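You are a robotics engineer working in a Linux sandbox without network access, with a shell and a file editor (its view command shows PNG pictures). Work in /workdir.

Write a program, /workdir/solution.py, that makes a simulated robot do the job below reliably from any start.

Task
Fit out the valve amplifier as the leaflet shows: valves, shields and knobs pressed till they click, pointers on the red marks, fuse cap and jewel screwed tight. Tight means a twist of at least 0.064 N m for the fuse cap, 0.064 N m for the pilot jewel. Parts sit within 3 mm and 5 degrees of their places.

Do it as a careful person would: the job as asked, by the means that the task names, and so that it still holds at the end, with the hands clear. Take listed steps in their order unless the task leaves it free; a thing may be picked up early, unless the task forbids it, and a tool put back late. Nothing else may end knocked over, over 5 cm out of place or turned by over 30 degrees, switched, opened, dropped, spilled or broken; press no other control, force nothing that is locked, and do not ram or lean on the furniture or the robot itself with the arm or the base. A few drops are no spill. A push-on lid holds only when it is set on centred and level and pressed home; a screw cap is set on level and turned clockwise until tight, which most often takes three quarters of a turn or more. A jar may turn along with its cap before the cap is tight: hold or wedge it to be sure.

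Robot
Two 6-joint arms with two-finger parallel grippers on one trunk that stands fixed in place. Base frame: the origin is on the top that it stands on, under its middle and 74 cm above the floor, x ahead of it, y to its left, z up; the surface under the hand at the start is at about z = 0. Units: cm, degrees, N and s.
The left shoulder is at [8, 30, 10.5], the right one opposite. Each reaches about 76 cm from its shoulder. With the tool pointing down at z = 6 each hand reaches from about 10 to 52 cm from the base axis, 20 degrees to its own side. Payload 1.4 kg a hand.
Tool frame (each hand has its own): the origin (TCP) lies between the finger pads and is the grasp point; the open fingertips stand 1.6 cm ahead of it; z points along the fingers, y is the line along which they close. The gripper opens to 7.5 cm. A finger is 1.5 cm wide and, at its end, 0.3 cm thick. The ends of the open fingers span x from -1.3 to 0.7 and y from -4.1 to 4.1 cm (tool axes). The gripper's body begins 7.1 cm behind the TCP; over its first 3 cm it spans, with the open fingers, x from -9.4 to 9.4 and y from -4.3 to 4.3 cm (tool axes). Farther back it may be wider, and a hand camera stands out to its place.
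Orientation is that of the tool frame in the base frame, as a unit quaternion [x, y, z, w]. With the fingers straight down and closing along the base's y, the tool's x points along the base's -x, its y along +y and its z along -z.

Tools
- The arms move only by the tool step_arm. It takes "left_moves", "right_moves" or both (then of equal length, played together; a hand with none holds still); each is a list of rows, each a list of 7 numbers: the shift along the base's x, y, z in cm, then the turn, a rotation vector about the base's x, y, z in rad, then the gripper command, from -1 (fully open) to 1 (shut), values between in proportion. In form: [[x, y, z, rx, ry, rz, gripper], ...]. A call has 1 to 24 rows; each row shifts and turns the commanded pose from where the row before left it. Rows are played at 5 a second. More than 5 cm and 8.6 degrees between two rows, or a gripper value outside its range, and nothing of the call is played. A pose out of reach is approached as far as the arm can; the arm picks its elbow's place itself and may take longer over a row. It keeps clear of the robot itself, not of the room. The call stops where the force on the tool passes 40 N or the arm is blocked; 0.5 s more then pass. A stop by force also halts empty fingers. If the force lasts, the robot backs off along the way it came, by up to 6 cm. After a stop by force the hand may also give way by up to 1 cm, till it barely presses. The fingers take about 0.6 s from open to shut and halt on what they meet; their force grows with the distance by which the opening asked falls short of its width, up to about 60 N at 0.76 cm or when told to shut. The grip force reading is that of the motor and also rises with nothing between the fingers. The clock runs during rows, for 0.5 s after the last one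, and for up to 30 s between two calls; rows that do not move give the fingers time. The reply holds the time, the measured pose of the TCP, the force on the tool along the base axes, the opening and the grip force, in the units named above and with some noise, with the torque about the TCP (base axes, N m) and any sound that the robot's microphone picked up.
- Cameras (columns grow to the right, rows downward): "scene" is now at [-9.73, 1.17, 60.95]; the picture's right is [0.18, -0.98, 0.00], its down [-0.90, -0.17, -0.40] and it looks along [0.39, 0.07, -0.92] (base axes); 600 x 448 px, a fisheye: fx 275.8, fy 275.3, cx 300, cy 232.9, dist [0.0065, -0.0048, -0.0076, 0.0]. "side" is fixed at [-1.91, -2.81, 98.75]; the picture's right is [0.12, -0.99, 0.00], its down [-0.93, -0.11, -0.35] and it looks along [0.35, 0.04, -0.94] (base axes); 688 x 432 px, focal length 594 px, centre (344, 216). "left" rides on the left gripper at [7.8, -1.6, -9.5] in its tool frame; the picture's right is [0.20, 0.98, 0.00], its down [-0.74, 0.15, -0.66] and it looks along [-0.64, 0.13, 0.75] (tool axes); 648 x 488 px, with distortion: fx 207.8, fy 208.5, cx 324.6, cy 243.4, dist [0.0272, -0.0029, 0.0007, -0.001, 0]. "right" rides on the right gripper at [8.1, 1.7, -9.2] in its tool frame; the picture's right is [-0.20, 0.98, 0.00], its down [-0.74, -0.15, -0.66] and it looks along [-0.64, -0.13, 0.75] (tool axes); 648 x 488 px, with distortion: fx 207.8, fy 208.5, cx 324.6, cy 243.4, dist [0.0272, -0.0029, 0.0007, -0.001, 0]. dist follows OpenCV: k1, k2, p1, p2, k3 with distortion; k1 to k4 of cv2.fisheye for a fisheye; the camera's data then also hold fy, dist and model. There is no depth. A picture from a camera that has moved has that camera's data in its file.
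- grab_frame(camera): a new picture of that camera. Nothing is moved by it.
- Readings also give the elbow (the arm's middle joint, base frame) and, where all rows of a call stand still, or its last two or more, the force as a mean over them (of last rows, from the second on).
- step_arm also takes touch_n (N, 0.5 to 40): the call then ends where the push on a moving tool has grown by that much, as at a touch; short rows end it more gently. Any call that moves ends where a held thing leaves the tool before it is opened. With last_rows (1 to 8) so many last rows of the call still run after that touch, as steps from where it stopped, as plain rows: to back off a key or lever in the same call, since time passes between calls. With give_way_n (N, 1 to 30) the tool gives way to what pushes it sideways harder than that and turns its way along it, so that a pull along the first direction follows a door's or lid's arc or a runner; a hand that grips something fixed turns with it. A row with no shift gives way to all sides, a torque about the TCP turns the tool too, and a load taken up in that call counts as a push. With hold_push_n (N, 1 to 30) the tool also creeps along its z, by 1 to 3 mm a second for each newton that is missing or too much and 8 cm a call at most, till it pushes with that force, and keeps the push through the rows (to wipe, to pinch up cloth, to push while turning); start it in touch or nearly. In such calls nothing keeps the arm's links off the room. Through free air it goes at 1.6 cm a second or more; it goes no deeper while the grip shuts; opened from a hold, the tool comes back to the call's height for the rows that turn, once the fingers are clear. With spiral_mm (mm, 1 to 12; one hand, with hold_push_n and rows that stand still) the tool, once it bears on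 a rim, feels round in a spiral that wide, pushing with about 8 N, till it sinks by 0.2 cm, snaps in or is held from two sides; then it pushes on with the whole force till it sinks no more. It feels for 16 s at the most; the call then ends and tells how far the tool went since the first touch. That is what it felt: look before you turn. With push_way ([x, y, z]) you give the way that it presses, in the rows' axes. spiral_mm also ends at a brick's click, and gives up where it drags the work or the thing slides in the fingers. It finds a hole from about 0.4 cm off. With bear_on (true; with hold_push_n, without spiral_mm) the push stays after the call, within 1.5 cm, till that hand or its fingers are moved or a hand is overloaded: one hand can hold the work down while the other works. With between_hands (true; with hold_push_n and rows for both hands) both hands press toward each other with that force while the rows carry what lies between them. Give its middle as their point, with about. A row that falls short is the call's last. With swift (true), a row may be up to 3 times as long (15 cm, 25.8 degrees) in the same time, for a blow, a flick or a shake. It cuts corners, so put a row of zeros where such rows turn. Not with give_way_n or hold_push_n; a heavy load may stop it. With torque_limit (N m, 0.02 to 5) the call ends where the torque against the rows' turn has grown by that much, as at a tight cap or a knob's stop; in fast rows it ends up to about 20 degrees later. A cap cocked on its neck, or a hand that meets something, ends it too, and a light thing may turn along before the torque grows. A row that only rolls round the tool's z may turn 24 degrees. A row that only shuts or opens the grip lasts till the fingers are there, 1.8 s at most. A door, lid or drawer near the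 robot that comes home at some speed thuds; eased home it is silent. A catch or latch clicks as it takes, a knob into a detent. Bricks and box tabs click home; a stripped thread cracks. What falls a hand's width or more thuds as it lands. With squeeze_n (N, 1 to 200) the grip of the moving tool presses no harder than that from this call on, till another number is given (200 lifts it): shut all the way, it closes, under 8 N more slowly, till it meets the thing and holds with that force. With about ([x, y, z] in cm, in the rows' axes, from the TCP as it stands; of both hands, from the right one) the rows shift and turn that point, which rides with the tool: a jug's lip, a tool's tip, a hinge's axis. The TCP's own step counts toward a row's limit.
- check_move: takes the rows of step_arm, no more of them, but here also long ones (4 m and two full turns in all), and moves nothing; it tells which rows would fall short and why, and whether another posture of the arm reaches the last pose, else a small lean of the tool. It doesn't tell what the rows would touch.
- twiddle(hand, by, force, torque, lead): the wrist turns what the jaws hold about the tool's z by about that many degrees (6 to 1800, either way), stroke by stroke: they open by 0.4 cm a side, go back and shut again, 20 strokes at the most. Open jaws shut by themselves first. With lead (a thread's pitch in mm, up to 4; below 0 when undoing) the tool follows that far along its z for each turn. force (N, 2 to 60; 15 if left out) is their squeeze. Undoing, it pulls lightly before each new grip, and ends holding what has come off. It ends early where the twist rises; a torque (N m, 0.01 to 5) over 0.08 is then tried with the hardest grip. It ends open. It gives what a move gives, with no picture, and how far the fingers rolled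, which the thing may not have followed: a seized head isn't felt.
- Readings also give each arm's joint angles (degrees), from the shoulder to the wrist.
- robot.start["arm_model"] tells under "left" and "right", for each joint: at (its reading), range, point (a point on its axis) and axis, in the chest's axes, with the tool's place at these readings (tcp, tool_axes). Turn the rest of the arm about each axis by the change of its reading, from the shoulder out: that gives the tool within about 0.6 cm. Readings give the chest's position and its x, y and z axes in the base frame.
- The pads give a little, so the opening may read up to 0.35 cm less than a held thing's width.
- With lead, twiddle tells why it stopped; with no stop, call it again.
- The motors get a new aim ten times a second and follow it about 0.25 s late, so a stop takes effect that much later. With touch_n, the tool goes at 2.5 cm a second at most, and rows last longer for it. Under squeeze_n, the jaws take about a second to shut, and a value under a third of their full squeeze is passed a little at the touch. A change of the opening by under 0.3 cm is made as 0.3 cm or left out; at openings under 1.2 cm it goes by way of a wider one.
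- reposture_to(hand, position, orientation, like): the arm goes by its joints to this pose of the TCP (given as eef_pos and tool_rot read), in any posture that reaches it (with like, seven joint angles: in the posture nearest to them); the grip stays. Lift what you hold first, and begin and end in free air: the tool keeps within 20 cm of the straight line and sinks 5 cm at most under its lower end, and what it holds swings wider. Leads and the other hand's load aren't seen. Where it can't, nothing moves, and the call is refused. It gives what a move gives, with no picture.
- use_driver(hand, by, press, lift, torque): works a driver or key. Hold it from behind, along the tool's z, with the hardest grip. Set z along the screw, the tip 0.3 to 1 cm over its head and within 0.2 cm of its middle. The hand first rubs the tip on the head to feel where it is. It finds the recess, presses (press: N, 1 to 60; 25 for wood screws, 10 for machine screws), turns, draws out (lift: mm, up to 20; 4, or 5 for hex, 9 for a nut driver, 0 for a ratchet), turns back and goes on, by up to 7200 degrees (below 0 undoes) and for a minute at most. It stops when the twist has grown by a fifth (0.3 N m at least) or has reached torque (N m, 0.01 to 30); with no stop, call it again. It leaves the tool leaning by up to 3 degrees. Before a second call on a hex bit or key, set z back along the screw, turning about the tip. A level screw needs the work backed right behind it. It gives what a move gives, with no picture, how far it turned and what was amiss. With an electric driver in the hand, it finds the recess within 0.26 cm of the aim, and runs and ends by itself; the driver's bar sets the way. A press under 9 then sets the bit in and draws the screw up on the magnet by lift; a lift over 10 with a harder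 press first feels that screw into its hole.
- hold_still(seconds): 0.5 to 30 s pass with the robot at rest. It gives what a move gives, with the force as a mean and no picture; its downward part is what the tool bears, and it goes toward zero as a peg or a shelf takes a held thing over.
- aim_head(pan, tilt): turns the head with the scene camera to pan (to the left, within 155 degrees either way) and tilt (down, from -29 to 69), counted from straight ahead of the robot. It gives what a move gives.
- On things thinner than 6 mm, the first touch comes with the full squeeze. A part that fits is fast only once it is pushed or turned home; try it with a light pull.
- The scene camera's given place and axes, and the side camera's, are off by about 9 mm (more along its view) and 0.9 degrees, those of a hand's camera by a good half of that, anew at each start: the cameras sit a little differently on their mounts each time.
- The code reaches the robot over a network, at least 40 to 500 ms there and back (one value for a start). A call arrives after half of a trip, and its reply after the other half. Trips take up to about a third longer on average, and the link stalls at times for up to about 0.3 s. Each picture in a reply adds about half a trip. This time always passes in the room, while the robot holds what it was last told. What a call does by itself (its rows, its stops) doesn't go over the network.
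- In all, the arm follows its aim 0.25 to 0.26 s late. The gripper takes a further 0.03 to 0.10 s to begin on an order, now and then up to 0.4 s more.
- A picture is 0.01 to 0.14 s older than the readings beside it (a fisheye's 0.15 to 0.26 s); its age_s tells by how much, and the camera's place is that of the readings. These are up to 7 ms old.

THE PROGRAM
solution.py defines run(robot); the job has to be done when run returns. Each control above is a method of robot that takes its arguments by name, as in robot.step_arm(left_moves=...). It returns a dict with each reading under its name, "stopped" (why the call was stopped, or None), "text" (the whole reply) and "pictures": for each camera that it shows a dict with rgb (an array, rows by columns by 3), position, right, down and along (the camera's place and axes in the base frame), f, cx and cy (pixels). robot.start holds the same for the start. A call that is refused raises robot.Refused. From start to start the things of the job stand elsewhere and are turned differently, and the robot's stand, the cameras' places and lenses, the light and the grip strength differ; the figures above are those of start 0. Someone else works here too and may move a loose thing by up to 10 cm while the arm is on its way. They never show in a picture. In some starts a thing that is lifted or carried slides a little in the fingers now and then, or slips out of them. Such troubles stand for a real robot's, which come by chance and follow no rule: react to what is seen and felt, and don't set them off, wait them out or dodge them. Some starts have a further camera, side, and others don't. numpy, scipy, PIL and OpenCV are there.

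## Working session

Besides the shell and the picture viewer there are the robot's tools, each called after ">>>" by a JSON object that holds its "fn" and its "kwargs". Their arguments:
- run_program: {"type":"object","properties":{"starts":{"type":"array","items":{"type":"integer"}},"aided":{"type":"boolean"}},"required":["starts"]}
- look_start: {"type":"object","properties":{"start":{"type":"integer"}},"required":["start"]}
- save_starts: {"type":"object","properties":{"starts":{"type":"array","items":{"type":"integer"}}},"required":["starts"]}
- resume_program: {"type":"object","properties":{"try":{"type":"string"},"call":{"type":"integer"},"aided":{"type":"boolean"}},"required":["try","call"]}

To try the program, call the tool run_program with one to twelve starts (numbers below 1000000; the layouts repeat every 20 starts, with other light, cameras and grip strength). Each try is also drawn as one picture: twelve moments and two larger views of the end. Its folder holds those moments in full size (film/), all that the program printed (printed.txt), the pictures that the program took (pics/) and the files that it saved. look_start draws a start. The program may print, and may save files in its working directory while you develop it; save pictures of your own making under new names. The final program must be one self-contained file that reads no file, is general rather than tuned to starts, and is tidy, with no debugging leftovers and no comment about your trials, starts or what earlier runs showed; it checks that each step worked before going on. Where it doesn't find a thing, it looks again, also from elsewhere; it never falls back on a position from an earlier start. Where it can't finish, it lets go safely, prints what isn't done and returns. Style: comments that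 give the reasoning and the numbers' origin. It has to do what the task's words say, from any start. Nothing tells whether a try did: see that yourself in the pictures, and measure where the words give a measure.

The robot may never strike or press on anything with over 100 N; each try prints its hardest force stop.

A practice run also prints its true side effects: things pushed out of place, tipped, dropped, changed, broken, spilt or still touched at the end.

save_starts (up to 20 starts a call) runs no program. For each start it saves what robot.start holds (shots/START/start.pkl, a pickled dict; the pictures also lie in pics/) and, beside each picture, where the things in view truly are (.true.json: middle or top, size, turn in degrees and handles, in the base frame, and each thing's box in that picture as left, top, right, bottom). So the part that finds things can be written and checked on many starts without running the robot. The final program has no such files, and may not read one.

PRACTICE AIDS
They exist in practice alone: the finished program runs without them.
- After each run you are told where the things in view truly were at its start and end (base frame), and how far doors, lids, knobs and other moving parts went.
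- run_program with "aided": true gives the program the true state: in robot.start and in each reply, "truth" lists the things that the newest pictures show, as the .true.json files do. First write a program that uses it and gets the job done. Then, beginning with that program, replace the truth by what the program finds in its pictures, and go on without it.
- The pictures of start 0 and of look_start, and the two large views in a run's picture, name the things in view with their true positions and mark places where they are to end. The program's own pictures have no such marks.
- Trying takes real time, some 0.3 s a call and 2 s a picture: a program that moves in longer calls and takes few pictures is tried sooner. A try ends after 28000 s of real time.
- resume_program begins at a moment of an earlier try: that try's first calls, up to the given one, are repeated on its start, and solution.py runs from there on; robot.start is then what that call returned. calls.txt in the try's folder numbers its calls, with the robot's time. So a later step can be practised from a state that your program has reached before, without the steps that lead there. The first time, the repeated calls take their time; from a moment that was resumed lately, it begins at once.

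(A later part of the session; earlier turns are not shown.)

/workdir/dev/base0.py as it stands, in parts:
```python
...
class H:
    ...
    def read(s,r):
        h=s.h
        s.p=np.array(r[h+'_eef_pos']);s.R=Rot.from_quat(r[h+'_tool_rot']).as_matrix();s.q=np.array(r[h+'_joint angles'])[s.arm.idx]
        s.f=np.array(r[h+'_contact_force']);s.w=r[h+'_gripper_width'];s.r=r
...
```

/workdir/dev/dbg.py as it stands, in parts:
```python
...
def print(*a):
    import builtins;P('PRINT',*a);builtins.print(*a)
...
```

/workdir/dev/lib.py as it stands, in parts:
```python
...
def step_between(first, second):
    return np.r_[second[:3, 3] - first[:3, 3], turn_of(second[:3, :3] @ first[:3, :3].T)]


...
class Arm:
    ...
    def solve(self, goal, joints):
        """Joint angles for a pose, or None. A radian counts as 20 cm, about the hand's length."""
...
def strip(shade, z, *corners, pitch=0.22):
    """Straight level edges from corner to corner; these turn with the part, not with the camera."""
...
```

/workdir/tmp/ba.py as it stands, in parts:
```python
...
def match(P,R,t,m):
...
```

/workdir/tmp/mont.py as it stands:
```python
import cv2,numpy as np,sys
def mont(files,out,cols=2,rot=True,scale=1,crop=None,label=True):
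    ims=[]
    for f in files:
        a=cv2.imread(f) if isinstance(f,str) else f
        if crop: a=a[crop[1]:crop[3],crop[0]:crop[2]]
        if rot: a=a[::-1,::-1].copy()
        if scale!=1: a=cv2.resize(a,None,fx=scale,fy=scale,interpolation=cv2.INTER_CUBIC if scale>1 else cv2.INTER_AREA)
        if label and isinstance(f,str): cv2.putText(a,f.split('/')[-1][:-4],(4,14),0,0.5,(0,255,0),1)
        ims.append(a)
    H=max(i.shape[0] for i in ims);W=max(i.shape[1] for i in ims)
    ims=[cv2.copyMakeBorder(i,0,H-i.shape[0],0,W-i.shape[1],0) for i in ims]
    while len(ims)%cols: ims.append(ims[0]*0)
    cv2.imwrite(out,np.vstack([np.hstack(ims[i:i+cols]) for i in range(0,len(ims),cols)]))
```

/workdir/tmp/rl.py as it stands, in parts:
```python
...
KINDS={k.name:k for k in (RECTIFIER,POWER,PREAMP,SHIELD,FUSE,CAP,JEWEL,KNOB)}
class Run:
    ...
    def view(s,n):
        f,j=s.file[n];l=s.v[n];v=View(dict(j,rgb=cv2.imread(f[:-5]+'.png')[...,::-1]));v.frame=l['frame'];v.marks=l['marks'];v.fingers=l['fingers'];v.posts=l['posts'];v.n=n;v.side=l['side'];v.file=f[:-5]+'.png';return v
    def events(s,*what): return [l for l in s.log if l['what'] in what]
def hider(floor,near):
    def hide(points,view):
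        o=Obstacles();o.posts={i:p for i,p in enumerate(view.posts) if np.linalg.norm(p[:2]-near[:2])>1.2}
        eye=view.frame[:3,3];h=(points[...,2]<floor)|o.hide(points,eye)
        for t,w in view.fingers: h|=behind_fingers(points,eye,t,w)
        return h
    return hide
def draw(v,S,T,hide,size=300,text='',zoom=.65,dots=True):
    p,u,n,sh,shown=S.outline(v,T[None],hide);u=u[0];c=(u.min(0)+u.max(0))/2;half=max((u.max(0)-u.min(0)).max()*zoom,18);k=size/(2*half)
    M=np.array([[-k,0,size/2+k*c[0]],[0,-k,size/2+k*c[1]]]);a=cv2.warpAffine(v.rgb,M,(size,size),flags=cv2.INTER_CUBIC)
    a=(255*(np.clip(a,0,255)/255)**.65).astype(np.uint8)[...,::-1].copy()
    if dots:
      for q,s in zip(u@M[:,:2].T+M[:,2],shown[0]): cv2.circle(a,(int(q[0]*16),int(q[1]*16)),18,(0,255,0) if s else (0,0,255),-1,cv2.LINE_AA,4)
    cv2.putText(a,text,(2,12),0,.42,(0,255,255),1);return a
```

```bash
cd /workdir && cat tmp/rl.py tmp/q5.py tmp/q4.py; python3 tmp/q4.py 013
```

```text
import sys,pickle,json,glob,os;sys.path.insert(0,'/workdir/dev');sys.path.insert(0,'/workdir/tmp')
from lib import *
from mont import mont
np.set_printoptions(precision=2,suppress=True,linewidth=200)
KINDS={k.name:k for k in (RECTIFIER,POWER,PREAMP,SHIELD,FUSE,CAP,JEWEL,KNOB)}
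class Run:
    def __init__(s,d):
        s.d=d=d if '/' in d else '/workdir/runs/'+d;s.log=pickle.load(open(d+'/log.pkl','rb'));s.v={l['n']:l for l in s.log if l['what']=='view'}
        s.pics={side:[(f,json.load(open(f))) for f in sorted(glob.glob(d+'/pics/*_%s.json'%side),key=lambda f:int(os.path.basename(f).split('_')[0]))[1:]] for side in('left','right')}
        s.file={}
        for side in s.pics:
            ls=[l for l in s.v.values() if l['side']==side];it=iter(s.pics[side])
            for l in ls:
                for f,j in it:
                    if np.abs(np.array(j['position'])-l['given'][:3,3]).max()<1e-3: s.file[l['n']]=(f,j);break
    def view(s,n):
        f,j=s.file[n];l=s.v[n];v=View(dict(j,rgb=cv2.imread(f[:-5]+'.png')[...,::-1]));v.frame=l['frame'];v.marks=l['marks'];v.fingers=l['fingers'];v.posts=l['posts'];v.n=n;v.side=l['side'];v.file=f[:-5]+'.png';return v
    def events(s,*what): return [l for l in s.log if l['what'] in what]
def hider(floor,near):
    def hide(points,view):
        o=Obstacles();o.posts={i:p for i,p in enumerate(view.posts) if np.linalg.norm(p[:2]-near[:2])>1.2}
        eye=view.frame[:3,3];h=(points[...,2]<floor)|o.hide(points,eye)
        for t,w in view.fingers: h|=behind_fingers(points,eye,t,w)
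        return h
    return hide
def draw(v,S,T,hide,size=300,text='',zoom=.65,dots=True):
    p,u,n,sh,shown=S.outline(v,T[None],hide);u=u[0];c=(u.min(0)+u.max(0))/2;half=max((u.max(0)-u.min(0)).max()*zoom,18);k=size/(2*half)
    M=np.array([[-k,0,size/2+k*c[0]],[0,-k,size/2+k*c[1]]]);a=cv2.warpAffine(v.rgb,M,(size,size),flags=cv2.INTER_CUBIC)
    a=(255*(np.clip(a,0,255)/255)**.65).astype(np.uint8)[...,::-1].copy()
    if dots:
      for q,s in zip(u@M[:,:2].T+M[:,2],shown[0]): cv2.circle(a,(int(q[0]*16),int(q[1]*16)),18,(0,255,0) if s else (0,0,255),-1,cv2.LINE_AA,4)
    cv2.putText(a,text,(2,12),0,.42,(0,255,255),1);return a
from rl import *
def rows(d,ks,tags,dots=True,size=260):
    r=Run(d);k=KINDS[ks];ims=[];seen={}
    for e in r.log:
        if e['what'] in tags and e['kind']==ks:
            seen[e['what']]=seen.get(e['what'],0)+1
            if seen[e['what']]!=(1 if e['what']=='check' else 2): continue
            for n in e['views']:
                v=r.view(n);ims.append(draw(v,k.shape,e['found'],hider(-9,e['found'][:3,3]),text='%s %d'%(d[4:],n),zoom=.75,size=size,dots=dots))
    return ims
if __name__=='__main__':
    ims=[]
    for d in sys.argv[2:]: ims+=rows(d,sys.argv[1],('sight','measure','check'))
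    mont(ims,'tmp/a.png',cols=5,rot=False)
from rl import *
import collections
S=collections.defaultdict(list)
for d in sorted(glob.glob('/workdir/runs/%s_start*'%sys.argv[1])):
    if not os.path.exists(d+'/log.pkl'): continue
    log=pickle.load(open(d+'/log.pkl','rb'));prev=None
    for e in log:
        if e['what'] in('sight','measure','check','grasped') and e['truth']:
            h=[h for h in e['hands'] if h[2] is not None] or [min(e['hands'],key=lambda h:np.linalg.norm(h[1][:3,3]-e['found'][:3,3]))]
            y=h[0][1][:3,1];R=np.array([[y[1],-y[0],0],[y[0],y[1],0],[0,0,1]])
            err=R@(e['found'][:3,3]-e['truth'][0]);tag=e['what']
            if tag=='sight': tag+='2' if prev=='sight1' else '1'
            if tag=='measure' and prev=='grasped':
                tag='meas1';S[e['kind'],'inhand'].append(np.r_[R@(e['expected'][:3,3]-e['truth'][0]),e['truth'][2]])
            prev=tag
            S[e['kind'],tag].append(np.r_[err,abs(np.degrees(np.arccos(min(1,e['found'][2,2])))-e['truth'][2])])
for k in KINDS:
    for t in('sight2','inhand','meas1','measure','check'):
        a=np.array(S[k,t])
        if len(a): print('%-16s %-8s n%3d med'%(k,t,len(a)),np.median(a,0),'mad',1.48*np.median(np.abs(a-np.median(a,0)),0),'max',np.abs(a).max(0))
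rectifier valve  sight2   n 12 med [-0.02 -0.01  0.02  0.  ] mad [0.02 0.09 0.04 0.  ] max [0.09 0.13 0.1  0.  ]
rectifier valve  measure  n 34 med [-0.03  0.03  0.02  0.28] mad [0.05 0.05 0.05 0.18] max [0.18 0.1  0.12 1.09]
rectifier valve  check    n 12 med [-0.02  0.01  0.    0.  ] mad [0.03 0.04 0.02 0.  ] max [0.09 0.08 0.04 1.  ]
power valve      sight2   n 33 med [-0.08  0.01 -0.06  0.  ] mad [0.05 0.15 0.03 0.  ] max [0.43 0.29 0.15 1.  ]
power valve      measure  n 95 med [-0.02  0.03 -0.01  0.5 ] mad [0.07 0.05 0.04 0.3 ] max [0.25 0.23 0.19 2.9 ]
power valve      check    n 24 med [-0.01 -0.   -0.03  0.  ] mad [0.04 0.02 0.01 0.  ] max [0.09 0.09 0.1  2.  ]
preamp valve     sight2   n 36 med [0.04 0.03 0.03 0.  ] mad [0.21 0.2  0.09 0.  ] max [0.64 0.27 0.23 0.  ]
preamp valve     measure  n139 med [-0.02 -0.02  0.01  0.51] mad [0.07 0.05 0.04 0.48] max [0.69 0.21 0.28 5.69]
preamp valve     check    n 36 med [-0.    0.   -0.02  0.  ] mad [0.02 0.02 0.01 0.  ] max [0.4  0.09 0.33 6.  ]
valve shield     sight2   n 36 med [ 0.02 -0.05 -0.07  0.  ] mad [0.16 0.06 0.06 0.  ] max [0.37 0.2  0.25 0.  ]
valve shield     measure  n133 med [-0.   -0.02 -0.02  0.4 ] mad [0.04 0.04 0.04 0.25] max [0.28 0.13 0.14 1.55]
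valve shield     check    n 36 med [-0.01  0.01  0.04  0.  ] mad [0.01 0.01 0.01 0.  ] max [0.1  0.07 0.08 0.  ]
fuse             sight2   n 12 med [-0.29  0.14  0.03  0.  ] mad [0.09 0.06 0.02 0.  ] max [0.41 0.36 0.06 0.  ]
fuse             measure  n 35 med [ 0.01  0.01 -0.01  0.54] mad [0.04 0.04 0.04 0.38] max [0.13 0.14 0.07 1.59]
fuse             check    n 12 med [-0.    0.02 -0.02  0.  ] mad [0.02 0.07 0.01 0.  ] max [0.07 0.13 0.05 0.  ]
fuse cap         sight2   n 12 med [-0.12  0.15  0.04  0.  ] mad [0.16 0.08 0.09 0.  ] max [0.31 0.29 0.18 0.  ]
fuse cap         measure  n 35 med [ 0.05  0.03 -0.04  0.81] mad [0.12 0.05 0.07 0.76] max [0.25 0.09 0.19 4.85]
fuse cap         check    n 12 med [-0.1  -0.01 -0.06  0.  ] mad [0.1  0.04 0.09 0.  ] max [0.28 0.07 0.18 0.  ]
pilot jewel      sight2   n 12 med [-0.03  0.01 -0.02  0.  ] mad [0.16 0.06 0.08 0.  ] max [0.22 0.12 0.14 0.  ]
pilot jewel      measure  n 35 med [0.04 0.   0.01 0.46] mad [0.05 0.04 0.03 0.28] max [0.15 0.08 0.06 2.16]
pilot jewel      check    n 12 med [ 0.01 -0.01  0.01  0.  ] mad [0.02 0.01 0.01 0.  ] max [0.06 0.07 0.01 0.  ]
pointer knob     sight2   n 43 med [ 0.01 -0.02 -0.02  0.  ] mad [0.15 0.15 0.05 0.  ] max [0.53 0.33 0.16 0.  ]
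pointer knob     measure  n124 med [-0.03  0.02  0.01  0.47] mad [0.04 0.05 0.03 0.35] max [0.11 0.14 0.07 2.64]
pointer knob     check    n 36 med [0.   0.02 0.01 0.  ] mad [0.02 0.02 0.01 0.  ] max [0.1  0.06 0.04 0.  ]
```

```bash
cd /workdir/tmp && cat > q8.py <<'E'
from rl import *
d,ks=sys.argv[1],sys.argv[2];ns=list(map(int,sys.argv[3:]))
r=Run(d);k=KINDS[ks];ims=[]
for e in r.events('measure','sight','check'):
    if e['views'][-1] in ns:
        for n in e['views']:
            v=r.view(n);T=e['found'].copy();T[:3,3]=e['truth'][0];hd=hider(.8 if e['what']!='sight' else -9,T[:3,3])
            print(n,v.frame[:3,3])
            ims+=[draw(v,k.shape,e['found'],hd,text='%d found'%n,size=330),draw(v,k.shape,T,hd,text='true',size=330),draw(v,k.shape,T,hd,dots=False,size=330)]
mont(ims,'/workdir/tmp/a.png',cols=6,rot=False)
E
python3 q8.py 013_start17 "preamp valve" 208 213 221 260
```

```text
207 [ 6.19 18.44 11.59]
208 [-13.    -1.96   8.34]
212 [ 6.23 18.42 11.64]
213 [-12.22  -1.46   7.84]
220 [ 6.24 18.37 11.66]
221 [-12.15  -1.36   7.13]
259 [-15.35  17.85  11.1 ]
260 [-12.11  -1.32   8.47]
```

View /workdir/tmp/a.png

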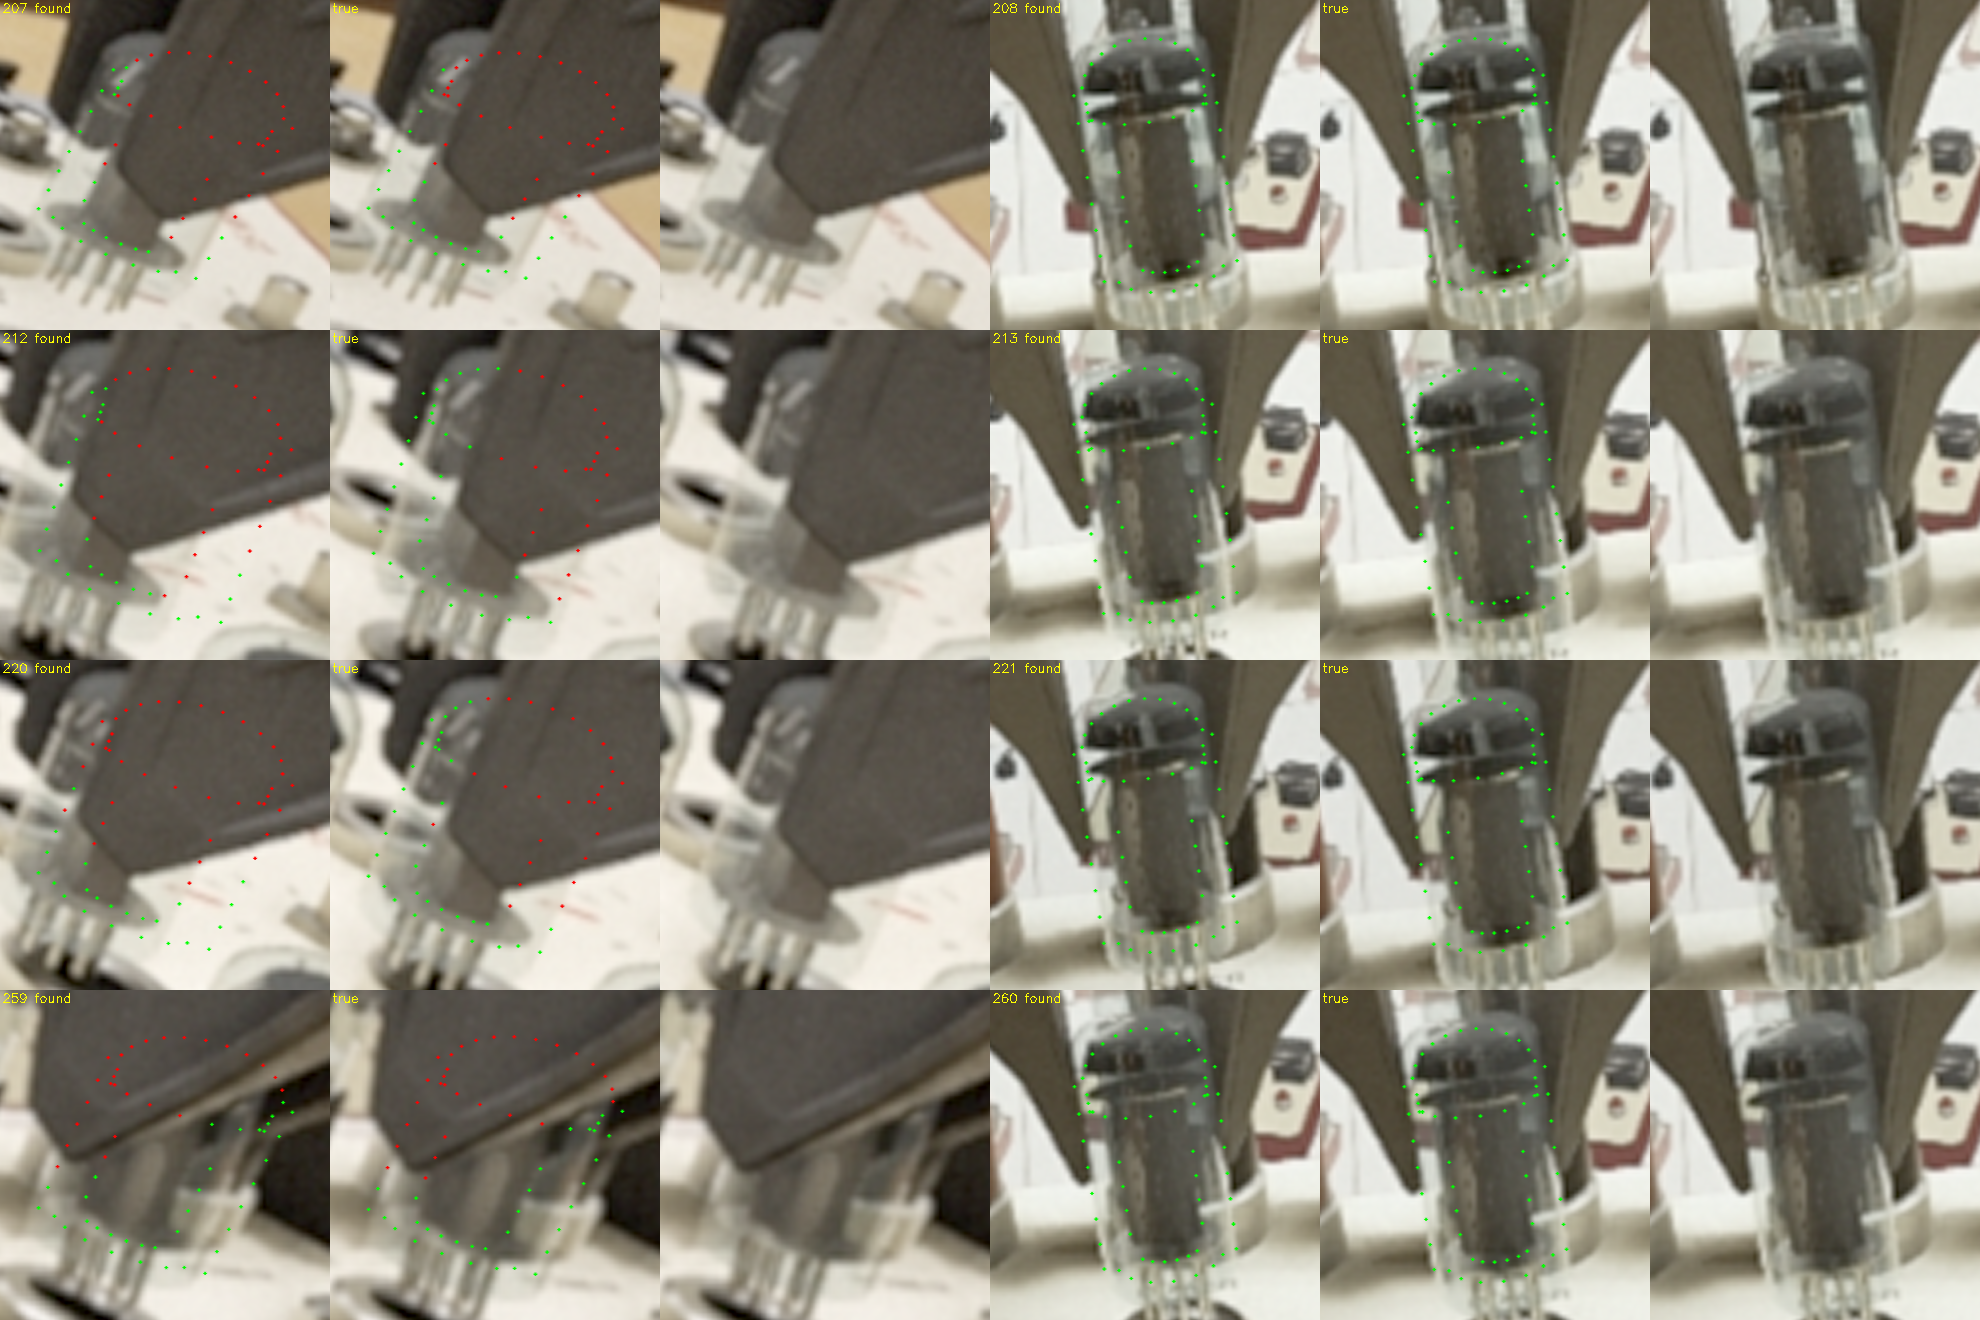

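```bash
cd /workdir/tmp && cat > q9.py <<'E'
import re,glob,sys,collections,numpy as np
S=collections.defaultdict(list)
for d in sorted(glob.glob('/workdir/runs/%s_start*'%sys.argv[1])):
    txt=open(d+'/out.txt').read()
    blocks=re.split(r'\n *\d+ == ','\n'+txt);times=[int(x) for x in re.findall(r'\n *(\d+) == ','\n'+txt)]+[int(re.findall(r'(\d+) END',txt)[0])]
    S['prepare'].append((times[0],0,0,0,0))
    for b,t0,t1 in zip(blocks[1:],times,times[1:]):
        kind=re.match(r'[a-z ]+',b).group().strip()
        m=re.search(r'heard: snap[^\n]*\n *\d+ +press (\d+)',b)
        S[kind].append((t1-t0,b.count('measure'),b.count('first touch'),int(m.group(1)) if m else 0,b.count('grasped False')))
        for l in b.splitlines():
            m=re.search(r'measure.*score \[([^\]]*)\]',l)
            if m:
                a=np.array(m.group(1).split(),float)
                if np.abs(a[2:4]).max()>=.55 or abs(a[4])>=6: print(d[-7:],kind,re.sub(' +',' ',l)[:190]);break
for k,v in S.items():
    v=np.array(v);print('%-16s n%3d t med %d max %d'%(k,len(v),np.median(v[:,0]),v[:,0].max()),'meas',np.bincount(v[:,1]),'spirals',np.bincount(v[:,2]),'N',dict(collections.Counter(sorted(v[:,3].tolist()))),'regrasp',v[:,4].sum())
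E
python3 q9.py 013; grep -h '!' ../runs/013_start*/out.txt | sed -E 's/^ *[0-9]+ +! [0-9]+ //; s/[-0-9.]+//g' | cut -c1-150 | sort | uniq -c | sort -rn
```

```text
start10 preamp valve  380 measure 244 marks [10, 36] score [ 0.32 0.36 0.1 -0.6 0. ] at [-0.36 -0.09 0.65] moved [-0.01 -0.02 -0.29] tilt 0.5 yaw 14.4 | err [ 0.04 0.01 -0.28] tilt 1 yaw 18.0
start17 preamp valve  483 measure 247 marks [34, 36] score [ 0.29 0.33 -0.2 -0.4 -6. ] at [0.1 0.14 2.81] moved [ 0.62 0.13 -0.04] tilt 6.7 yaw 11.7 | err [ 0.1 0.04 -0.02] tilt 1 yaw 5.0
_start8 fuse cap  754 measure 439 marks [34, 25] score [ 0.49 0.52 0. -0.1 -6. ] at [-2.13 11.9 3.04] moved [ 0.09 -0.27 -0.18] tilt 5.5 yaw -79.4 | err [0.07 0. 0.01] tilt 1 yaw -17.0
prepare          n 12 t med 68 max 79 meas [12] spirals [12] N {0: 12} regrasp 0
rectifier valve  n 12 t med 64 max 100 meas [0 0 7 1 3 1] spirals [12] N {20: 4, 23: 8} regrasp 1
power valve      n 28 t med 72 max 152 meas [2 0 4 7 9 6] spirals [28] N {0: 2, 23: 25, 26: 1} regrasp 14
preamp valve     n 37 t med 66 max 94 meas [ 0  0  0 18 11  7  1] spirals [37] N {0: 1, 14: 19, 17: 16, 20: 1} regrasp 1
valve shield     n 36 t med 72 max 114 meas [ 0  0  3 14 13  3  1  1  1] spirals [34  2] N {11: 2, 14: 6, 17: 6, 20: 3, 23: 4, 26: 10, 29: 4, 32: 1} regrasp 2
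fuse             n 12 t med 50 max 65 meas [0 0 6 2 3 1] spirals [12] N {0: 12} regrasp 0
fuse cap         n 12 t med 47 max 62 meas [0 0 5 5 1 0 1] spirals [11  1] N {0: 12} regrasp 0
tighten          n 24 t med 148 max 172 meas [ 0  0 22  1  1] spirals [24] N {0: 24} regrasp 0
pilot jewel      n 12 t med 51 max 78 meas [0 0 5 4 2 1] spirals [10  2] N {0: 12} regrasp 0
pointer knob     n 37 t med 70 max 127 meas [ 0  0  7 11 13  5  0  1] spirals [29  8] N {0: 1, 17: 8, 20: 7, 23: 10, 26: 7, 29: 4} regrasp 2
    145 step_arm ['heard: snap']
     27 step_arm ['stopped in row  (right hand): the torque grew by the amount asked; the commanded pose is now the measured one']
     24 step_arm ['stopped in row  (left hand): the torque grew by the amount asked; the commanded pose is now the measured one']
      8 step_arm ['the right tool went since the first touch: [, , ]', 'stopped in row  (right hand): it sank and bears again, or is held from two sides; the 
      3 step_arm ['the left tool went since the first touch: [, , ]']
      2 step_arm ['the right tool went since the first touch: [, , ]']
      2 step_arm ['heard: pop']
      1 step_arm ['stopped in row  (right hand): the force on the tool passed its limit at  N (the readings are from after the stop); the commanded pose is no
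      1 step_arm ['heard: snap', 'stopped in row  (right hand): the arm was blocked; the commanded pose is now the measured one']
```

```bash
cd /workdir; grep -l "heard: pop" runs/013_start*/out.txt; for f in $(grep -l "heard: pop" runs/013_start*/out.txt); do echo "--- $f"; grep -v flex $f | grep -B14 -A22 "heard: pop" | grep -v settle | cut -c1-220; done; grep -B6 -A6 "was blocked" runs/013_start*/out.txt | cut -c1-220
```

```text
runs/013_start10/out.txt
runs/013_start9/out.txt
--- runs/013_start10/out.txt
  230    ! 145 step_arm ['heard: snap']
  230     press 23 [ 4.47 -5.36 -0.47] [ 0.7 -0.3 20. ] 3.19 1
  231     press 0 [ 4.8  -5.81 -0.02] [-5.1  5.2 -5.3] 3.19 1
  233 PRINT Setback: the left arm can't reach [ 4.8 -5.9 13.1].
  233  recover 147 [(array([ 4.83, -5.86,  6.11]), 4.69), (array([ -3.12, -22.16,   6.94]), 1.51)]
  233    truth left [('power valve', array([ 4.8 , -5.8 ,  0.08]), -67, 0), ('power valve', array([4.8 , 0.  , 0.08]), -52, 0)]
  233    truth right [('power valve', array([ 4.8 , -5.8 ,  0.08]), -67, 0), ('power valve', array([4.8 , 0.  , 0.08]), -52, 0)]
  233    truth scene [('power valve', array([ 4.8 , -5.8 ,  0.08]), -67, 0), ('power valve', array([4.8 , 0.  , 0.08]), -52, 0)]
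  233 == power valve (4.8, -5.8) call 150 cpu 37
  233  grasp right 30 73 [ 4.8  -5.8   0.08]
  244    sight 154 marks [39] score 0.75 at [ 4.75 -5.82  0.04] moved [-0.05 -0.02 -0.04] tilt 0.0 yaw 0.0 | err [-0.05 -0.02 -0.04] tilt 0 yaw -67.0
  249    sight 157 marks [36] score 0.74 at [ 4.74 -5.85  0.08] moved [-0.02 -0.04  0.04] tilt 0.0 yaw 0.0 | err [-0.06 -0.05 -0.  ] tilt 0 yaw -67.0
  255  grasped True 160 3.19
  256    ! 161 step_arm ['heard: pop']
  259    measure 164 marks [39, 36] score [0.59 0.32 0.1  0.   0.  ] at [ 4.99 -5.66  2.7 ] moved [ 0.07  0.12 -0.02] tilt 0.2 yaw 73.1 | err [-0.01  0.04  0.02] tilt 0 yaw -67.0
  267    measure 169 marks [39, 39] score [ 0.39  0.33  0.1  -0.1   0.  ] at [ 4.86 -5.86  1.36] moved [-0.    0.03 -0.09] tilt 0.6 yaw 72.5 | err [-0.04  0.04 -0.12] tilt 0 yaw -67.0
  271     press 8 [ 4.89 -5.94  0.73] [-4.5  0.3  4.4] 3.19 0
  272     press 11 [ 4.84 -5.98  0.44] [-0.1 -0.1  7.6] 3.19 0
  273     press 14 [ 4.85 -6.01  0.35] [ 2.4  1.7 13.6] 3.19 0
  274     press 17 [ 4.89 -6.07  0.23] [-1.2 -1.1 15.1] 3.19 0
  275     press 20 [ 4.93 -6.15  0.16] [ 1.5  0.7 20.5] 3.19 0
  276    ! 179 step_arm ['heard: snap']
  276     press 23 [ 4.87 -6.23 -0.28] [ 0.6  0.5 20.2] 3.19 1
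  278     press 0 [ 4.8  -5.72 -0.  ] [0.4 0.4 0.3] 3.19 1
  282    check 184 marks [38, 37] score 0.64 at [ 4.77 -5.78  0.04] moved [-0.03  0.02 -0.04] tilt 0.0 yaw 0.0 | err [-0.03  0.02 -0.04] tilt 1 yaw -66.0
  282 == preamp valve (-0.4, 5.8) call 184 cpu 43
  282  grasp right 40 4 [  8.94 -23.89  -5.4 ]
  288    sight 186 marks [0] score 0.6 at [  9.38 -23.66  -5.32] moved [0.44 0.23 0.08] tilt 0.0 yaw -0.0 | err [ 0.38 -0.16  0.05] tilt 0 yaw 0.0
  292    sight 189 marks [0] score 0.63 at [  9.27 -23.59  -5.31] moved [-0.11  0.07  0.01] tilt 0.0 yaw -0.0 | err [ 0.27 -0.09  0.06] tilt 0 yaw 0.0
  298  grasped True 192 1.99
  312    measure 198 marks [20, 32] score [ 0.56  0.41 -0.1  -0.2   0.  ] at [-0.92  5.25  2.17] moved [-0.15 -0.06 -0.22] tilt 1.5 yaw 19.9 | err [-0.02 -0.05  0.04] tilt 1 yaw 15.0
  319    measure 203 marks [15, 28] score [ 0.41  0.31 -0.1  -0.2   0.  ] at [-0.3   5.63  0.85] moved [-0.01 -0.   -0.02] tilt 0.6 yaw 19.9 | err [0.   0.03 0.02] tilt 0 yaw 15.0
--- runs/013_start9/out.txt
  539    ! 270 step_arm ['heard: snap']
  539     press 23 [ 4.4  -5.51 -0.49] [ 2.1 -3.1 18.7] 3.18 1
  541     press 0 [ 4.78 -5.74  0.12] [ 2.7 -4.5  3.4] 3.18 1
  542 PRINT Setback: the left arm can't reach [ 4.8 -5.8 12.8].
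  542  recover 272 [(array([ 4.83, -5.8 ,  5.74]), 4.67), (array([ -7.34, -19.56,   6.64]), 1.5)]
  542    truth left [('power valve', array([ 4.8 , -5.7 ,  0.08]), -159, 1), ('power valve', array([4.8 , 0.  , 0.08]), -61, 0)]
  542    truth right [('power valve', array([ 4.8 , -5.7 ,  0.08]), -159, 1), ('power valve', array([4.8 , 0.  , 0.08]), -61, 0)]
  542    truth scene [('power valve', array([ 4.8 , -5.7 ,  0.08]), -159, 1), ('power valve', array([4.8 , 0.  , 0.08]), -61, 0)]
  545 == power valve (4.8, -5.8) call 276 cpu 121
  545  grasp left 20 -84 [ 4.8  -5.8   0.08]
  547    sight 278 marks [16] score 0.62 at [ 4.81 -5.67  0.03] moved [ 0.01  0.13 -0.05] tilt 0.0 yaw -0.0 | err [ 0.01  0.03 -0.05] tilt 1 yaw -159.0
  552    sight 281 marks [21] score 0.59 at [ 4.82 -6.13 -0.  ] moved [ 0.01 -0.46 -0.04] tilt 0.0 yaw -0.0 | err [ 0.02 -0.43 -0.08] tilt 1 yaw -159.0
  559  grasped True 284 3.16
  560    ! 285 step_arm ['heard: pop']
  562    measure 288 marks [14, 20] score [ 0.54  0.45 -0.3   0.1   0.  ] at [ 4.98 -5.82  2.45] moved [-0.02  0.33  0.09] tilt 0.6 yaw -84.3 | err [-0.02  0.08 -0.03] tilt 2 yaw -159.0
  571    measure 293 marks [14, 22] score [ 0.58  0.46 -0.4   0.1   0.  ] at [ 4.99 -5.63  1.49] moved [0.01 0.04 0.  ] tilt 0.3 yaw -84.0 | err [-0.01  0.07  0.01] tilt 1 yaw -159.0
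  580    measure 298 marks [14, 21] score [ 0.56  0.42 -0.4   0.1   0.  ] at [ 4.64 -6.09  1.56] moved [-0.02 -0.05 -0.01] tilt 0.2 yaw -84.3 | err [ 0.04  0.01 -0.02] tilt 1 yaw -159.0
  588    measure 303 marks [14, 22] score [ 0.58  0.41 -0.4   0.1   0.  ] at [ 4.91 -5.67  1.47] moved [0.03 0.02 0.02] tilt 0.4 yaw -84.4 | err [ 0.01  0.03 -0.01] tilt 1 yaw -159.0
  597    measure 308 marks [14, 22] score [ 0.57  0.42 -0.4   0.1   0.  ] at [ 4.84 -5.79  1.42] moved [-0.01 -0.   -0.01] tilt 0.2 yaw -84.2 | err [0.04 0.01 0.04] tilt 1 yaw -159.0
  602     press 8 [ 4.73 -5.73  0.86] [ 2.8 -3.9  6.3] 3.16 0
  604     press 11 [ 4.74 -5.67  0.41] [ 1.8 -3.3  9.5] 3.16 0
  605     press 14 [ 4.65 -5.64  0.26] [ 3.  -2.9 14.3] 3.16 0
  606     press 17 [ 4.55 -5.52  0.14] [-0.7 -1.3 13.4] 3.16 0
  608     press 20 [ 4.52 -5.54 -0.02] [-0.2 -0.4 18.5] 3.16 0
  609    ! 318 step_arm ['heard: snap']
  609     press 23 [ 4.39 -5.57 -0.46] [-0.9 -0.5 18.7] 3.16 1
  610     press 0 [ 4.76 -5.78 -0.02] [-1.4  0.   0.8] 3.16 1
  616    check 323 marks [14, 18] score 0.55 at [ 4.79 -5.77  0.06] moved [-0.01  0.03 -0.02] tilt 0.0 yaw 0.0 | err [-0.01  0.03 -0.02] tilt 0 yaw -160.0
  616 == preamp valve (-0.4, 5.8) call 323 cpu 132
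  616  grasp right 40 1 [  9.01 -23.76  -5.4 ]
  622    sight 325 marks [0] score 0.68 at [  9.07 -23.5   -5.37] moved [0.06 0.26 0.03] tilt 0.0 yaw -0.0 | err [ 0.07  0.   -0.  ] tilt 0 yaw 0.0
runs/013_start14/out.txt-  769     press 14 [-1.3  -6.05 -0.42] [-0.7 -0.5 13.3] 2.94 0
runs/013_start14/out.txt-  769     flex 38 [ 0.53  0.07  0.46  0.08 -1.36 -0.38] (array([-0.57, -6.  ,  0.06]), np.float64(32.32524387818273), 4)
runs/013_start14/out.txt-  771     press 17 [-1.49 -6.06 -0.72] [-1.   1.7 18.4] 2.94 0
runs/013_start14/out.txt-  772     press 20 [-1.71 -6.13 -1.12] [-0.9  1.2 21.7] 2.94 0
runs/013_start14/out.txt-  772     flex 38 [ 0.87  0.12  1.18  0.73 -2.61 -0.57] (array([-0.57, -6.  ,  0.06]), np.float64(32.32524387818273), 4)
runs/013_start14/out.txt-  774     press 23 [-1.82 -6.07 -1.28] [-1.7  1.8 25.5] 2.94 0
runs/013_start14/out.txt:  776    ! 407 step_arm ['heard: snap', 'stopped in row 2 (right hand): the arm was blocked; the commanded pose is now the measured one']
runs/013_start14/out.txt-  777     press 26 [-0.54 -5.66 -0.29] [-1.7 -2.1 -0.4] 2.94 1
runs/013_start14/out.txt-  781    check 412 marks [0, 32] score 0.63 at [-0.39 -5.79 -0.03] moved [ 0.01  0.01 -0.03] tilt 0.0 yaw -0.0 | err [-0.02  0.01  0.01] tilt 0 yaw 33.3
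runs/013_start14/out.txt-  781 == fuse (-2.2, 12.2) call 412 cpu 89
runs/013_start14/out.txt-  781  grasp left 10 7 [ 1.87 30.79 -5.4 ]
runs/013_start14/out.txt-  790    sight 415 marks [0] score 0.68 at [ 1.75 31.16 -5.38] moved [-0.12  0.38  0.02] tilt 0.0 yaw 0.0 | err [-0.28  0.25  0.04] tilt 0 yaw 0.3
runs/013_start14/out.txt-  797     settle x3 [ 0.04 -0.08  0.06] lead [ 0.77 -0.87  1.11 -0.69 -0.14  0.33]
```

```bash
cd /workdir/tmp && cat > q10.py <<'E'
from rl import *
A=[];b=[];info=[]
for d in sorted(glob.glob('/workdir/runs/013_start*')):
    log=pickle.load(open(d+'/log.pkl','rb'))
    for e in log:
        if e['what']=='flex' and e['marks']>=12 and not e['clicks']:
            C=e['chassis'];st=step_between(C@e['before'],C@e['after']);F=np.array([0,0,e['N']]);F=np.array(e['force'])
            tau=e['Jtip'][:3].T@F/100
            A.append(e['Jtool']*tau);b.append(st);info.append((d[-7:],e['side'],e['kind'],e['N'],e['sag'],e['truth'],e['force']))
A=np.array(A);b=np.array(b);W=np.array([1,1,1,15,15,15.])
print(len(A))
def fit(ix):
    M=(A[ix]*W[:,None]).reshape(-1,6);y=(b[ix]*W).ravel();c=np.linalg.solve(M.T@M+np.eye(6)*30,M.T@y);return c
c=fit(np.arange(len(A)));print('deg/Nm',np.degrees(c));r=b-A@c
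print('rms before',np.sqrt((b**2).mean(0))*[1,1,1,57,57,57],'after',np.sqrt((r**2).mean(0))*[1,1,1,57,57,57])
import collections
for key in sorted({i[:2] for i in info}):
    ix=[k for k,i in enumerate(info) if i[:2]==key];c1=fit(ix);p=(A[ix]@c*W).ravel();s=p@(b[ix]*W).ravel()/(p@p)
    print(key,len(ix),np.degrees(c1),'scale %.2f'%s,'sag',np.degrees(info[ix[-1]][4]))
for k in KINDS:
    for N in (14,20,26):
        v=[(i[5][2],np.hypot(*i[6][:2])) for i in info if i[2]==k and i[3]==N and i[5]]
        if v: print(k,N,len(v),'tilt',np.percentile([x[0] for x in v],[10,50,90,100]),'side',np.percentile([x[1] for x in v],[50,90]))
E
python3 q10.py; grep -A22 "== valve shield" ../runs/013_start14/out.txt | grep -E "press|flex|==|snap|grasp " | cut -c1-200 | head -60
```

```text
202
deg/Nm [-0.28  0.02  0.09  0.11  0.98 -0.36]
rms before [0.29 0.14 0.39 0.66 0.77 0.34] after [0.14 0.09 0.13 0.37 0.39 0.24]
('_start0', 'left') 6 [-0.02  0.02  0.11 -0.05  0.38 -0.26] scale 0.94 sag [ 0.    0.08  0.19  0.06 -0.31  0.  ]
('_start0', 'right') 13 [-0.07  0.01  0.1  -0.02  0.97  0.34] scale 0.95 sag [ 0.    0.07  0.13  0.41 -0.07 -0.  ]
('_start2', 'left') 5 [ 0.15 -0.    0.14 -0.01 -0.51 -0.09] scale 0.98 sag [ 0.    0.07  0.12  0.21 -0.31  0.  ]
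('_start2', 'right') 10 [ 0.04  0.02  0.11 -0.03  1.   -0.4 ] scale 1.06 sag [0.   0.13 0.12 0.46 0.05 0.  ]
('_start3', 'left') 6 [ 0.03  0.01  0.13  0.08 -0.67  0.07] scale 1.13 sag [ 0.    0.08  0.16  0.22 -0.19  0.  ]
('_start3', 'right') 11 [-0.2   0.03  0.06  0.19  0.93  0.28] scale 0.89 sag [ 0.    0.12  0.11  0.39  0.04 -0.  ]
('_start4', 'left') 5 [ 0.32 -0.    0.14  0.01 -0.24 -0.02] scale 0.97 sag [ 0.    0.08  0.13  0.23 -0.11  0.  ]
('_start4', 'right') 13 [-0.46  0.02  0.09  0.16  1.58 -0.35] scale 1.14 sag [0.   0.13 0.2  0.36 0.09 0.  ]
('_start5', 'left') 6 [-0.1   0.03  0.06  0.01  0.27 -0.06] scale 0.72 sag [ 0.    0.09  0.15  0.17 -0.1   0.  ]
('_start5', 'right') 10 [-0.29  0.04  0.08  0.14  1.49 -0.55] scale 1.19 sag [ 0.    0.1   0.15  0.26  0.14 -0.  ]
('_start7', 'left') 6 [-0.11  0.01  0.11  0.07 -0.64 -0.28] scale 0.92 sag [0.   0.06 0.14 0.18 0.01 0.  ]
('_start7', 'right') 9 [-0.2   0.04  0.07  0.23  0.91 -0.13] scale 1.07 sag [ 0.    0.04  0.12  0.33 -0.09  0.  ]
('_start8', 'left') 6 [-0.24  0.04  0.02  0.32 -1.6   0.26] scale 0.90 sag [ 0.    0.1   0.09  0.23 -0.09  0.  ]
('_start8', 'right') 12 [ 0.36  0.05  0.06  0.22 -0.61  0.62] scale 0.82 sag [ 0.    0.04  0.09  0.26 -0.1  -0.  ]
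('_start9', 'left') 8 [ 0.12  0.02  0.14 -0.07 -0.64 -0.04] scale 1.02 sag [ 0.    0.09  0.1   0.19 -0.08  0.  ]
('_start9', 'right') 11 [-0.26  0.02  0.09  0.13  1.22  0.  ] scale 1.07 sag [0.   0.09 0.12 0.4  0.08 0.  ]
('start10', 'left') 5 [ 0.06  0.03  0.02  0.27 -0.28 -0.57] scale 0.70 sag [ 0.    0.11  0.06  0.23 -0.22 -0.  ]
('start10', 'right') 13 [-0.04  0.04  0.05  0.07  0.32  0.51] scale 0.74 sag [ 0.    0.06  0.14  0.33 -0.13  0.  ]
('start12', 'left') 6 [-0.08  0.01  0.12  0.09  0.01 -0.24] scale 1.02 sag [ 0.    0.07  0.13  0.19 -0.12  0.  ]
('start12', 'right') 9 [-0.13  0.02  0.09  0.02  1.19  0.18] scale 0.94 sag [0.   0.1  0.17 0.34 0.02 0.01]
('start14', 'left') 6 [-0.08  0.03  0.07  0.24  0.16 -0.07] scale 0.95 sag [ 0.    0.1   0.13  0.23 -0.1   0.  ]
('start14', 'right') 11 [-0.58  0.    0.13  0.12  2.37 -1.58] scale 1.33 sag [ 0.    0.09  0.14  0.19  0.01 -0.  ]
('start17', 'left') 5 [-0.07  0.02  0.1   0.03  0.54 -0.02] scale 0.92 sag [ 0.    0.05  0.13  0.18 -0.29  0.  ]
('start17', 'right') 10 [-0.38  0.04  0.07  0.09  1.45  0.69] scale 1.05 sag [0.   0.08 0.18 0.26 0.01 0.  ]
rectifier valve 14 12 tilt [0. 1. 1. 1.] side [1.9  3.31]
rectifier valve 20 8 tilt [1. 1. 1. 1.] side [1.24 2.54]
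power valve 14 26 tilt [0.  0.5 2.  3. ] side [2.86 4.03]
power valve 20 26 tilt [0. 1. 1. 3.] side [2.02 3.08]
preamp valve 14 17 tilt [0.  1.  2.4 6. ] side [1.21 1.87]
valve shield 14 28 tilt [0.7 1.  4.  4. ] side [2.08 3.67]
valve shield 20 19 tilt [1. 1. 4. 5.] side [1.2  3.25]
valve shield 26 5 tilt [1.  1.  3.2 4. ] side [2.02 2.88]
pointer knob 14 36 tilt [0. 1. 1. 3.] side [2.03 3.35]
pointer knob 20 21 tilt [0. 1. 2. 3.] side [1.97 2.83]
pointer knob 26 4 tilt [0.  0.5 2.4 3. ] side [1.64 2.57]
  518 == valve shield (-0.4, 5.8) call 274 cpu 61
  518  grasp right 35 13 [  1.36 -21.64  -5.4 ]
  578     press 8 [-0.73  5.85 -0.16] [2.4 1.9 7.5] 2.85 0
  579     press 11 [-0.87  5.8  -0.27] [ 4.1  4.9 11.1] 2.85 0
  580     press 14 [-0.98  5.73 -0.4 ] [ 1.8  3.2 14.3] 2.85 0
  580     flex 33 [ 0.45  0.04  0.47  0.23 -1.25 -0.56] (array([-0.43,  5.8 ,  0.06]), np.float64(4.325243878182761), 1)
  582     press 17 [-1.04  5.7  -0.51] [ 2.4  1.9 15.5] 2.85 0
  584    ! 305 step_arm ['heard: snap']
  584     press 20 [-1.04  5.57 -0.85] [ 1.7  1.6 17.8] 2.85 1
  584     flex 32 [ 0.56  0.19  0.82  0.57 -1.77 -0.52] (array([-0.43,  5.8 , -0.04]), np.float64(4.325243878182761), 0)
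  586     press 0 [-0.37  5.87 -0.1 ] [ 1.4 -0.8  0.7] 2.85 1
  591 == valve shield (-0.4, 0.0) call 311 cpu 68
  591  grasp right 30 11 [  1.36 -27.69  -5.4 ]
  651     press 8 [-0.77 -0.02 -0.09] [-0.7 -4.2  0.3] 2.88 0
  652     press 11 [-0.88 -0.01 -0.2 ] [ 2.8  1.8 10.2] 2.88 0
  653     press 14 [-0.92 -0.08 -0.32] [ 0.   0.  11.6] 2.88 0
  653     flex 37 [ 0.4   0.05  0.39  0.13 -1.02 -0.37] (array([-0.5 , -0.  ,  0.06]), np.float64(-7.674756121817239), 1)
  655     press 17 [-0.96 -0.1  -0.4 ] [ 1.1  1.2 16.7] 2.88 0
  656     press 20 [-1.05 -0.14 -0.47] [-0.2 -3.2 16.1] 2.88 0
  656     flex 37 [ 0.49  0.1   0.54  0.16 -1.54 -0.42] (array([-0.5 , -0.1 ,  0.06]), np.float64(-7.674756121817239), 1)
  658     press 23 [-1.29 -0.18 -0.72] [-0.1 -0.6 21.4] 2.88 0
  660    ! 346 step_arm ['heard: snap']
  660     press 26 [-1.2  -0.26 -1.04] [ 2.7  2.8 25.5] 2.88 1
  660     flex 36 [ 0.65  0.21  1.01  0.62 -2.02 -0.5 ] (array([-0.4 , -0.  , -0.04]), np.float64(-7.674756121817239), 0)
  662     press 0 [-0.4   0.07 -0.09] [2.1 4.6 5.1] 2.88 1
  667 == valve shield (-0.4, -5.8) call 352 cpu 75
  667  grasp right 45 -3 [  1.32 -33.85  -5.4 ]
  767     press 8 [-0.88 -5.84  0.43] [1.3 0.  4.8] 2.94 0
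  768     press 11 [-1.21 -5.95 -0.19] [ 1.6  2.5 10. ] 2.94 0
  769     press 14 [-1.3  -6.05 -0.42] [-0.7 -0.5 13.3] 2.94 0
  769     flex 38 [ 0.53  0.07  0.46  0.08 -1.36 -0.38] (array([-0.57, -6.  ,  0.06]), np.float64(32.32524387818273), 4)
```

```bash
cd /workdir; for s in 0 2 3 4 5 7 8 9 10 12 14 17; do echo -n "$s: "; grep -v flex runs/013_start$s/out.txt | awk '/ grasp /{t=$4} /== /{k=$3} /heard: snap/{getline; f=$0; sub(/.*\] \[/,"",f); sub(/\].*/,"",f); n=split(f,a," "); printf "%s/t%s:%s(%d) ", substr(k,1,3), t, $3, a[n]}'; echo; done; cd tmp; cat >> q10.py <<'E'
from scipy.optimize import nnls
for cols in([1,2,3],[1,2,3,4],[0,1,2,3,4,5]):
    M=(A*W[:,None]).reshape(-1,6)[:,cols];c=np.zeros(6);c[cols]=nnls(M,(b*W).ravel())[0];r=b-A@c
    print(np.degrees(c).round(3),np.sqrt((r**2).mean(0))*[1,1,1,57,57,57],r.mean(0)*[1,1,1,57,57,57])
E
python3 q10.py | tail -3
```

```text
0: rec/t15:23(20) pow/t25:23(20) pow/t25:23(19) pre/t40:17(19) pre/t40:14(14) pre/t40:17(19) val/t35:26(23) val/t35:26(23) val/t40:17(17) poi/t25:29(30) poi/t20:23(22) poi/t20:17(19) 
2: rec/t15:20(16) pow/t25:23(19) pow/t25:23(19) pre/t40:17(17) pre/t40:14(12) pre/t40:14(14) val/t35:26(24) val/t40:14(9) val/t45:20(18) poi/t25:26(24) poi/t20:29(28) poi/t20:20(21) 
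3: rec/t15:23(17) pow/t25:23(19) pow/t25:26(20) pre/t40:14(12) pre/t40:17(17) pre/t40:14(14) val/t35:26(23) val/t35:23(21) val/t40:11(7) poi/t35:26(20) poi/t20:26(23) poi/t15:23(22) 
4: rec/t15:20(18) pow/t25:23(19) pow/t25:23(19) pre/t40:17(16) pre/t40:14(14) pre/t40:14(16) val/t35:26(24) val/t35:29(26) val/t40:23(21) poi/t25:20(15) poi/t20:23(20) poi/t15:26(23) 
5: rec/t15:23(19) pow/t25:23(26) pow/t25:23(21) pre/t40:17(18) pre/t40:14(13) pre/t40:17(16) val/t30:29(28) val/t40:26(25) val/t45:14(15) poi/t25:17(13) poi/t25:17(18) poi/t25:17(17) 
7: rec/t15:23(17) pow/t25:23(20) pow/t25:23(22) pre/t40:14(14) pre/t40:14(12) pre/t40:17(18) val/t35:14(9) val/t40:17(14) val/t40:32(29) poi/t25:20(19) poi/t25:20(20) poi/t25:23(22) 
8: rec/t20:23(19) pow/t25:23(19) pow/t25:23(19) pre/t40:17(16) pre/t40:17(17) pre/t40:17(14) val/t35:11(5) val/t40:23(22) val/t40:26(26) poi/t25:29(25) poi/t25:17(17) poi/t25:17(16) 
9: rec/t15:23(19) pow/t25:23(22) pow/t15:23(18) pow/t20:23(18) pre/t40:20(16) pre/t40:17(18) pre/t40:14(15) val/t35:20(17) val/t40:17(17) val/t40:26(25) poi/t40:23(22) poi/t20:23(20) poi/t15:20(19) 
10: rec/t20:20(18) pow/t25:23(18) pow/t25:23(20) pow/t30:23(20) pre/t40:17(18) pre/t40:14(14) pre/t40:17(18) val/t30:29(26) val/t40:14(10) val/t45:14(11) poi/t25:23(21) poi/t25:29(29) poi/t25:17(19) 
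12: rec/t15:23(20) pow/t25:23(19) pow/t20:23(18) pre/t40:14(16) pre/t40:14(14) pre/t40:14(16) val/t35:23(19) val/t35:17(16) val/t45:17(17) poi/t30:23(21) poi/t20:26(23) poi/t25:20(22) 
14: rec/t15:23(18) pow/t25:23(18) pow/t25:23(18) pre/t40:14(16) pre/t40:14(15) pre/t40:14(15) val/t35:20(17) val/t30:26(25) val/t45:26(0) poi/t25:23(22) poi/t20:23(20) poi/t25:26(28) 
17: rec/t15:20(16) pow/t25:23(19) pow/t25:23(19) pre/t40:17(18) pre/t40:17(19) pre/t40:14(15) val/t35:17(15) val/t30:29(29) val/t40:14(10) poi/t25:26(24) poi/t20:17(15) poi/t15:20(20) 
[0.   0.03 0.09 0.09 0.   0.  ] [0.19 0.12 0.13 0.33 0.46 0.34] [ 0.12 -0.06 -0.02 -0.05 -0.26 -0.21]
[0.   0.02 0.09 0.1  0.85 0.  ] [0.15 0.1  0.13 0.35 0.38 0.25] [ 0.07 -0.01 -0.02  0.1  -0.12 -0.09]
[0.   0.02 0.09 0.1  0.85 0.  ] [0.15 0.1  0.13 0.35 0.38 0.25] [ 0.07 -0.01 -0.02  0.1  -0.12 -0.09]
```

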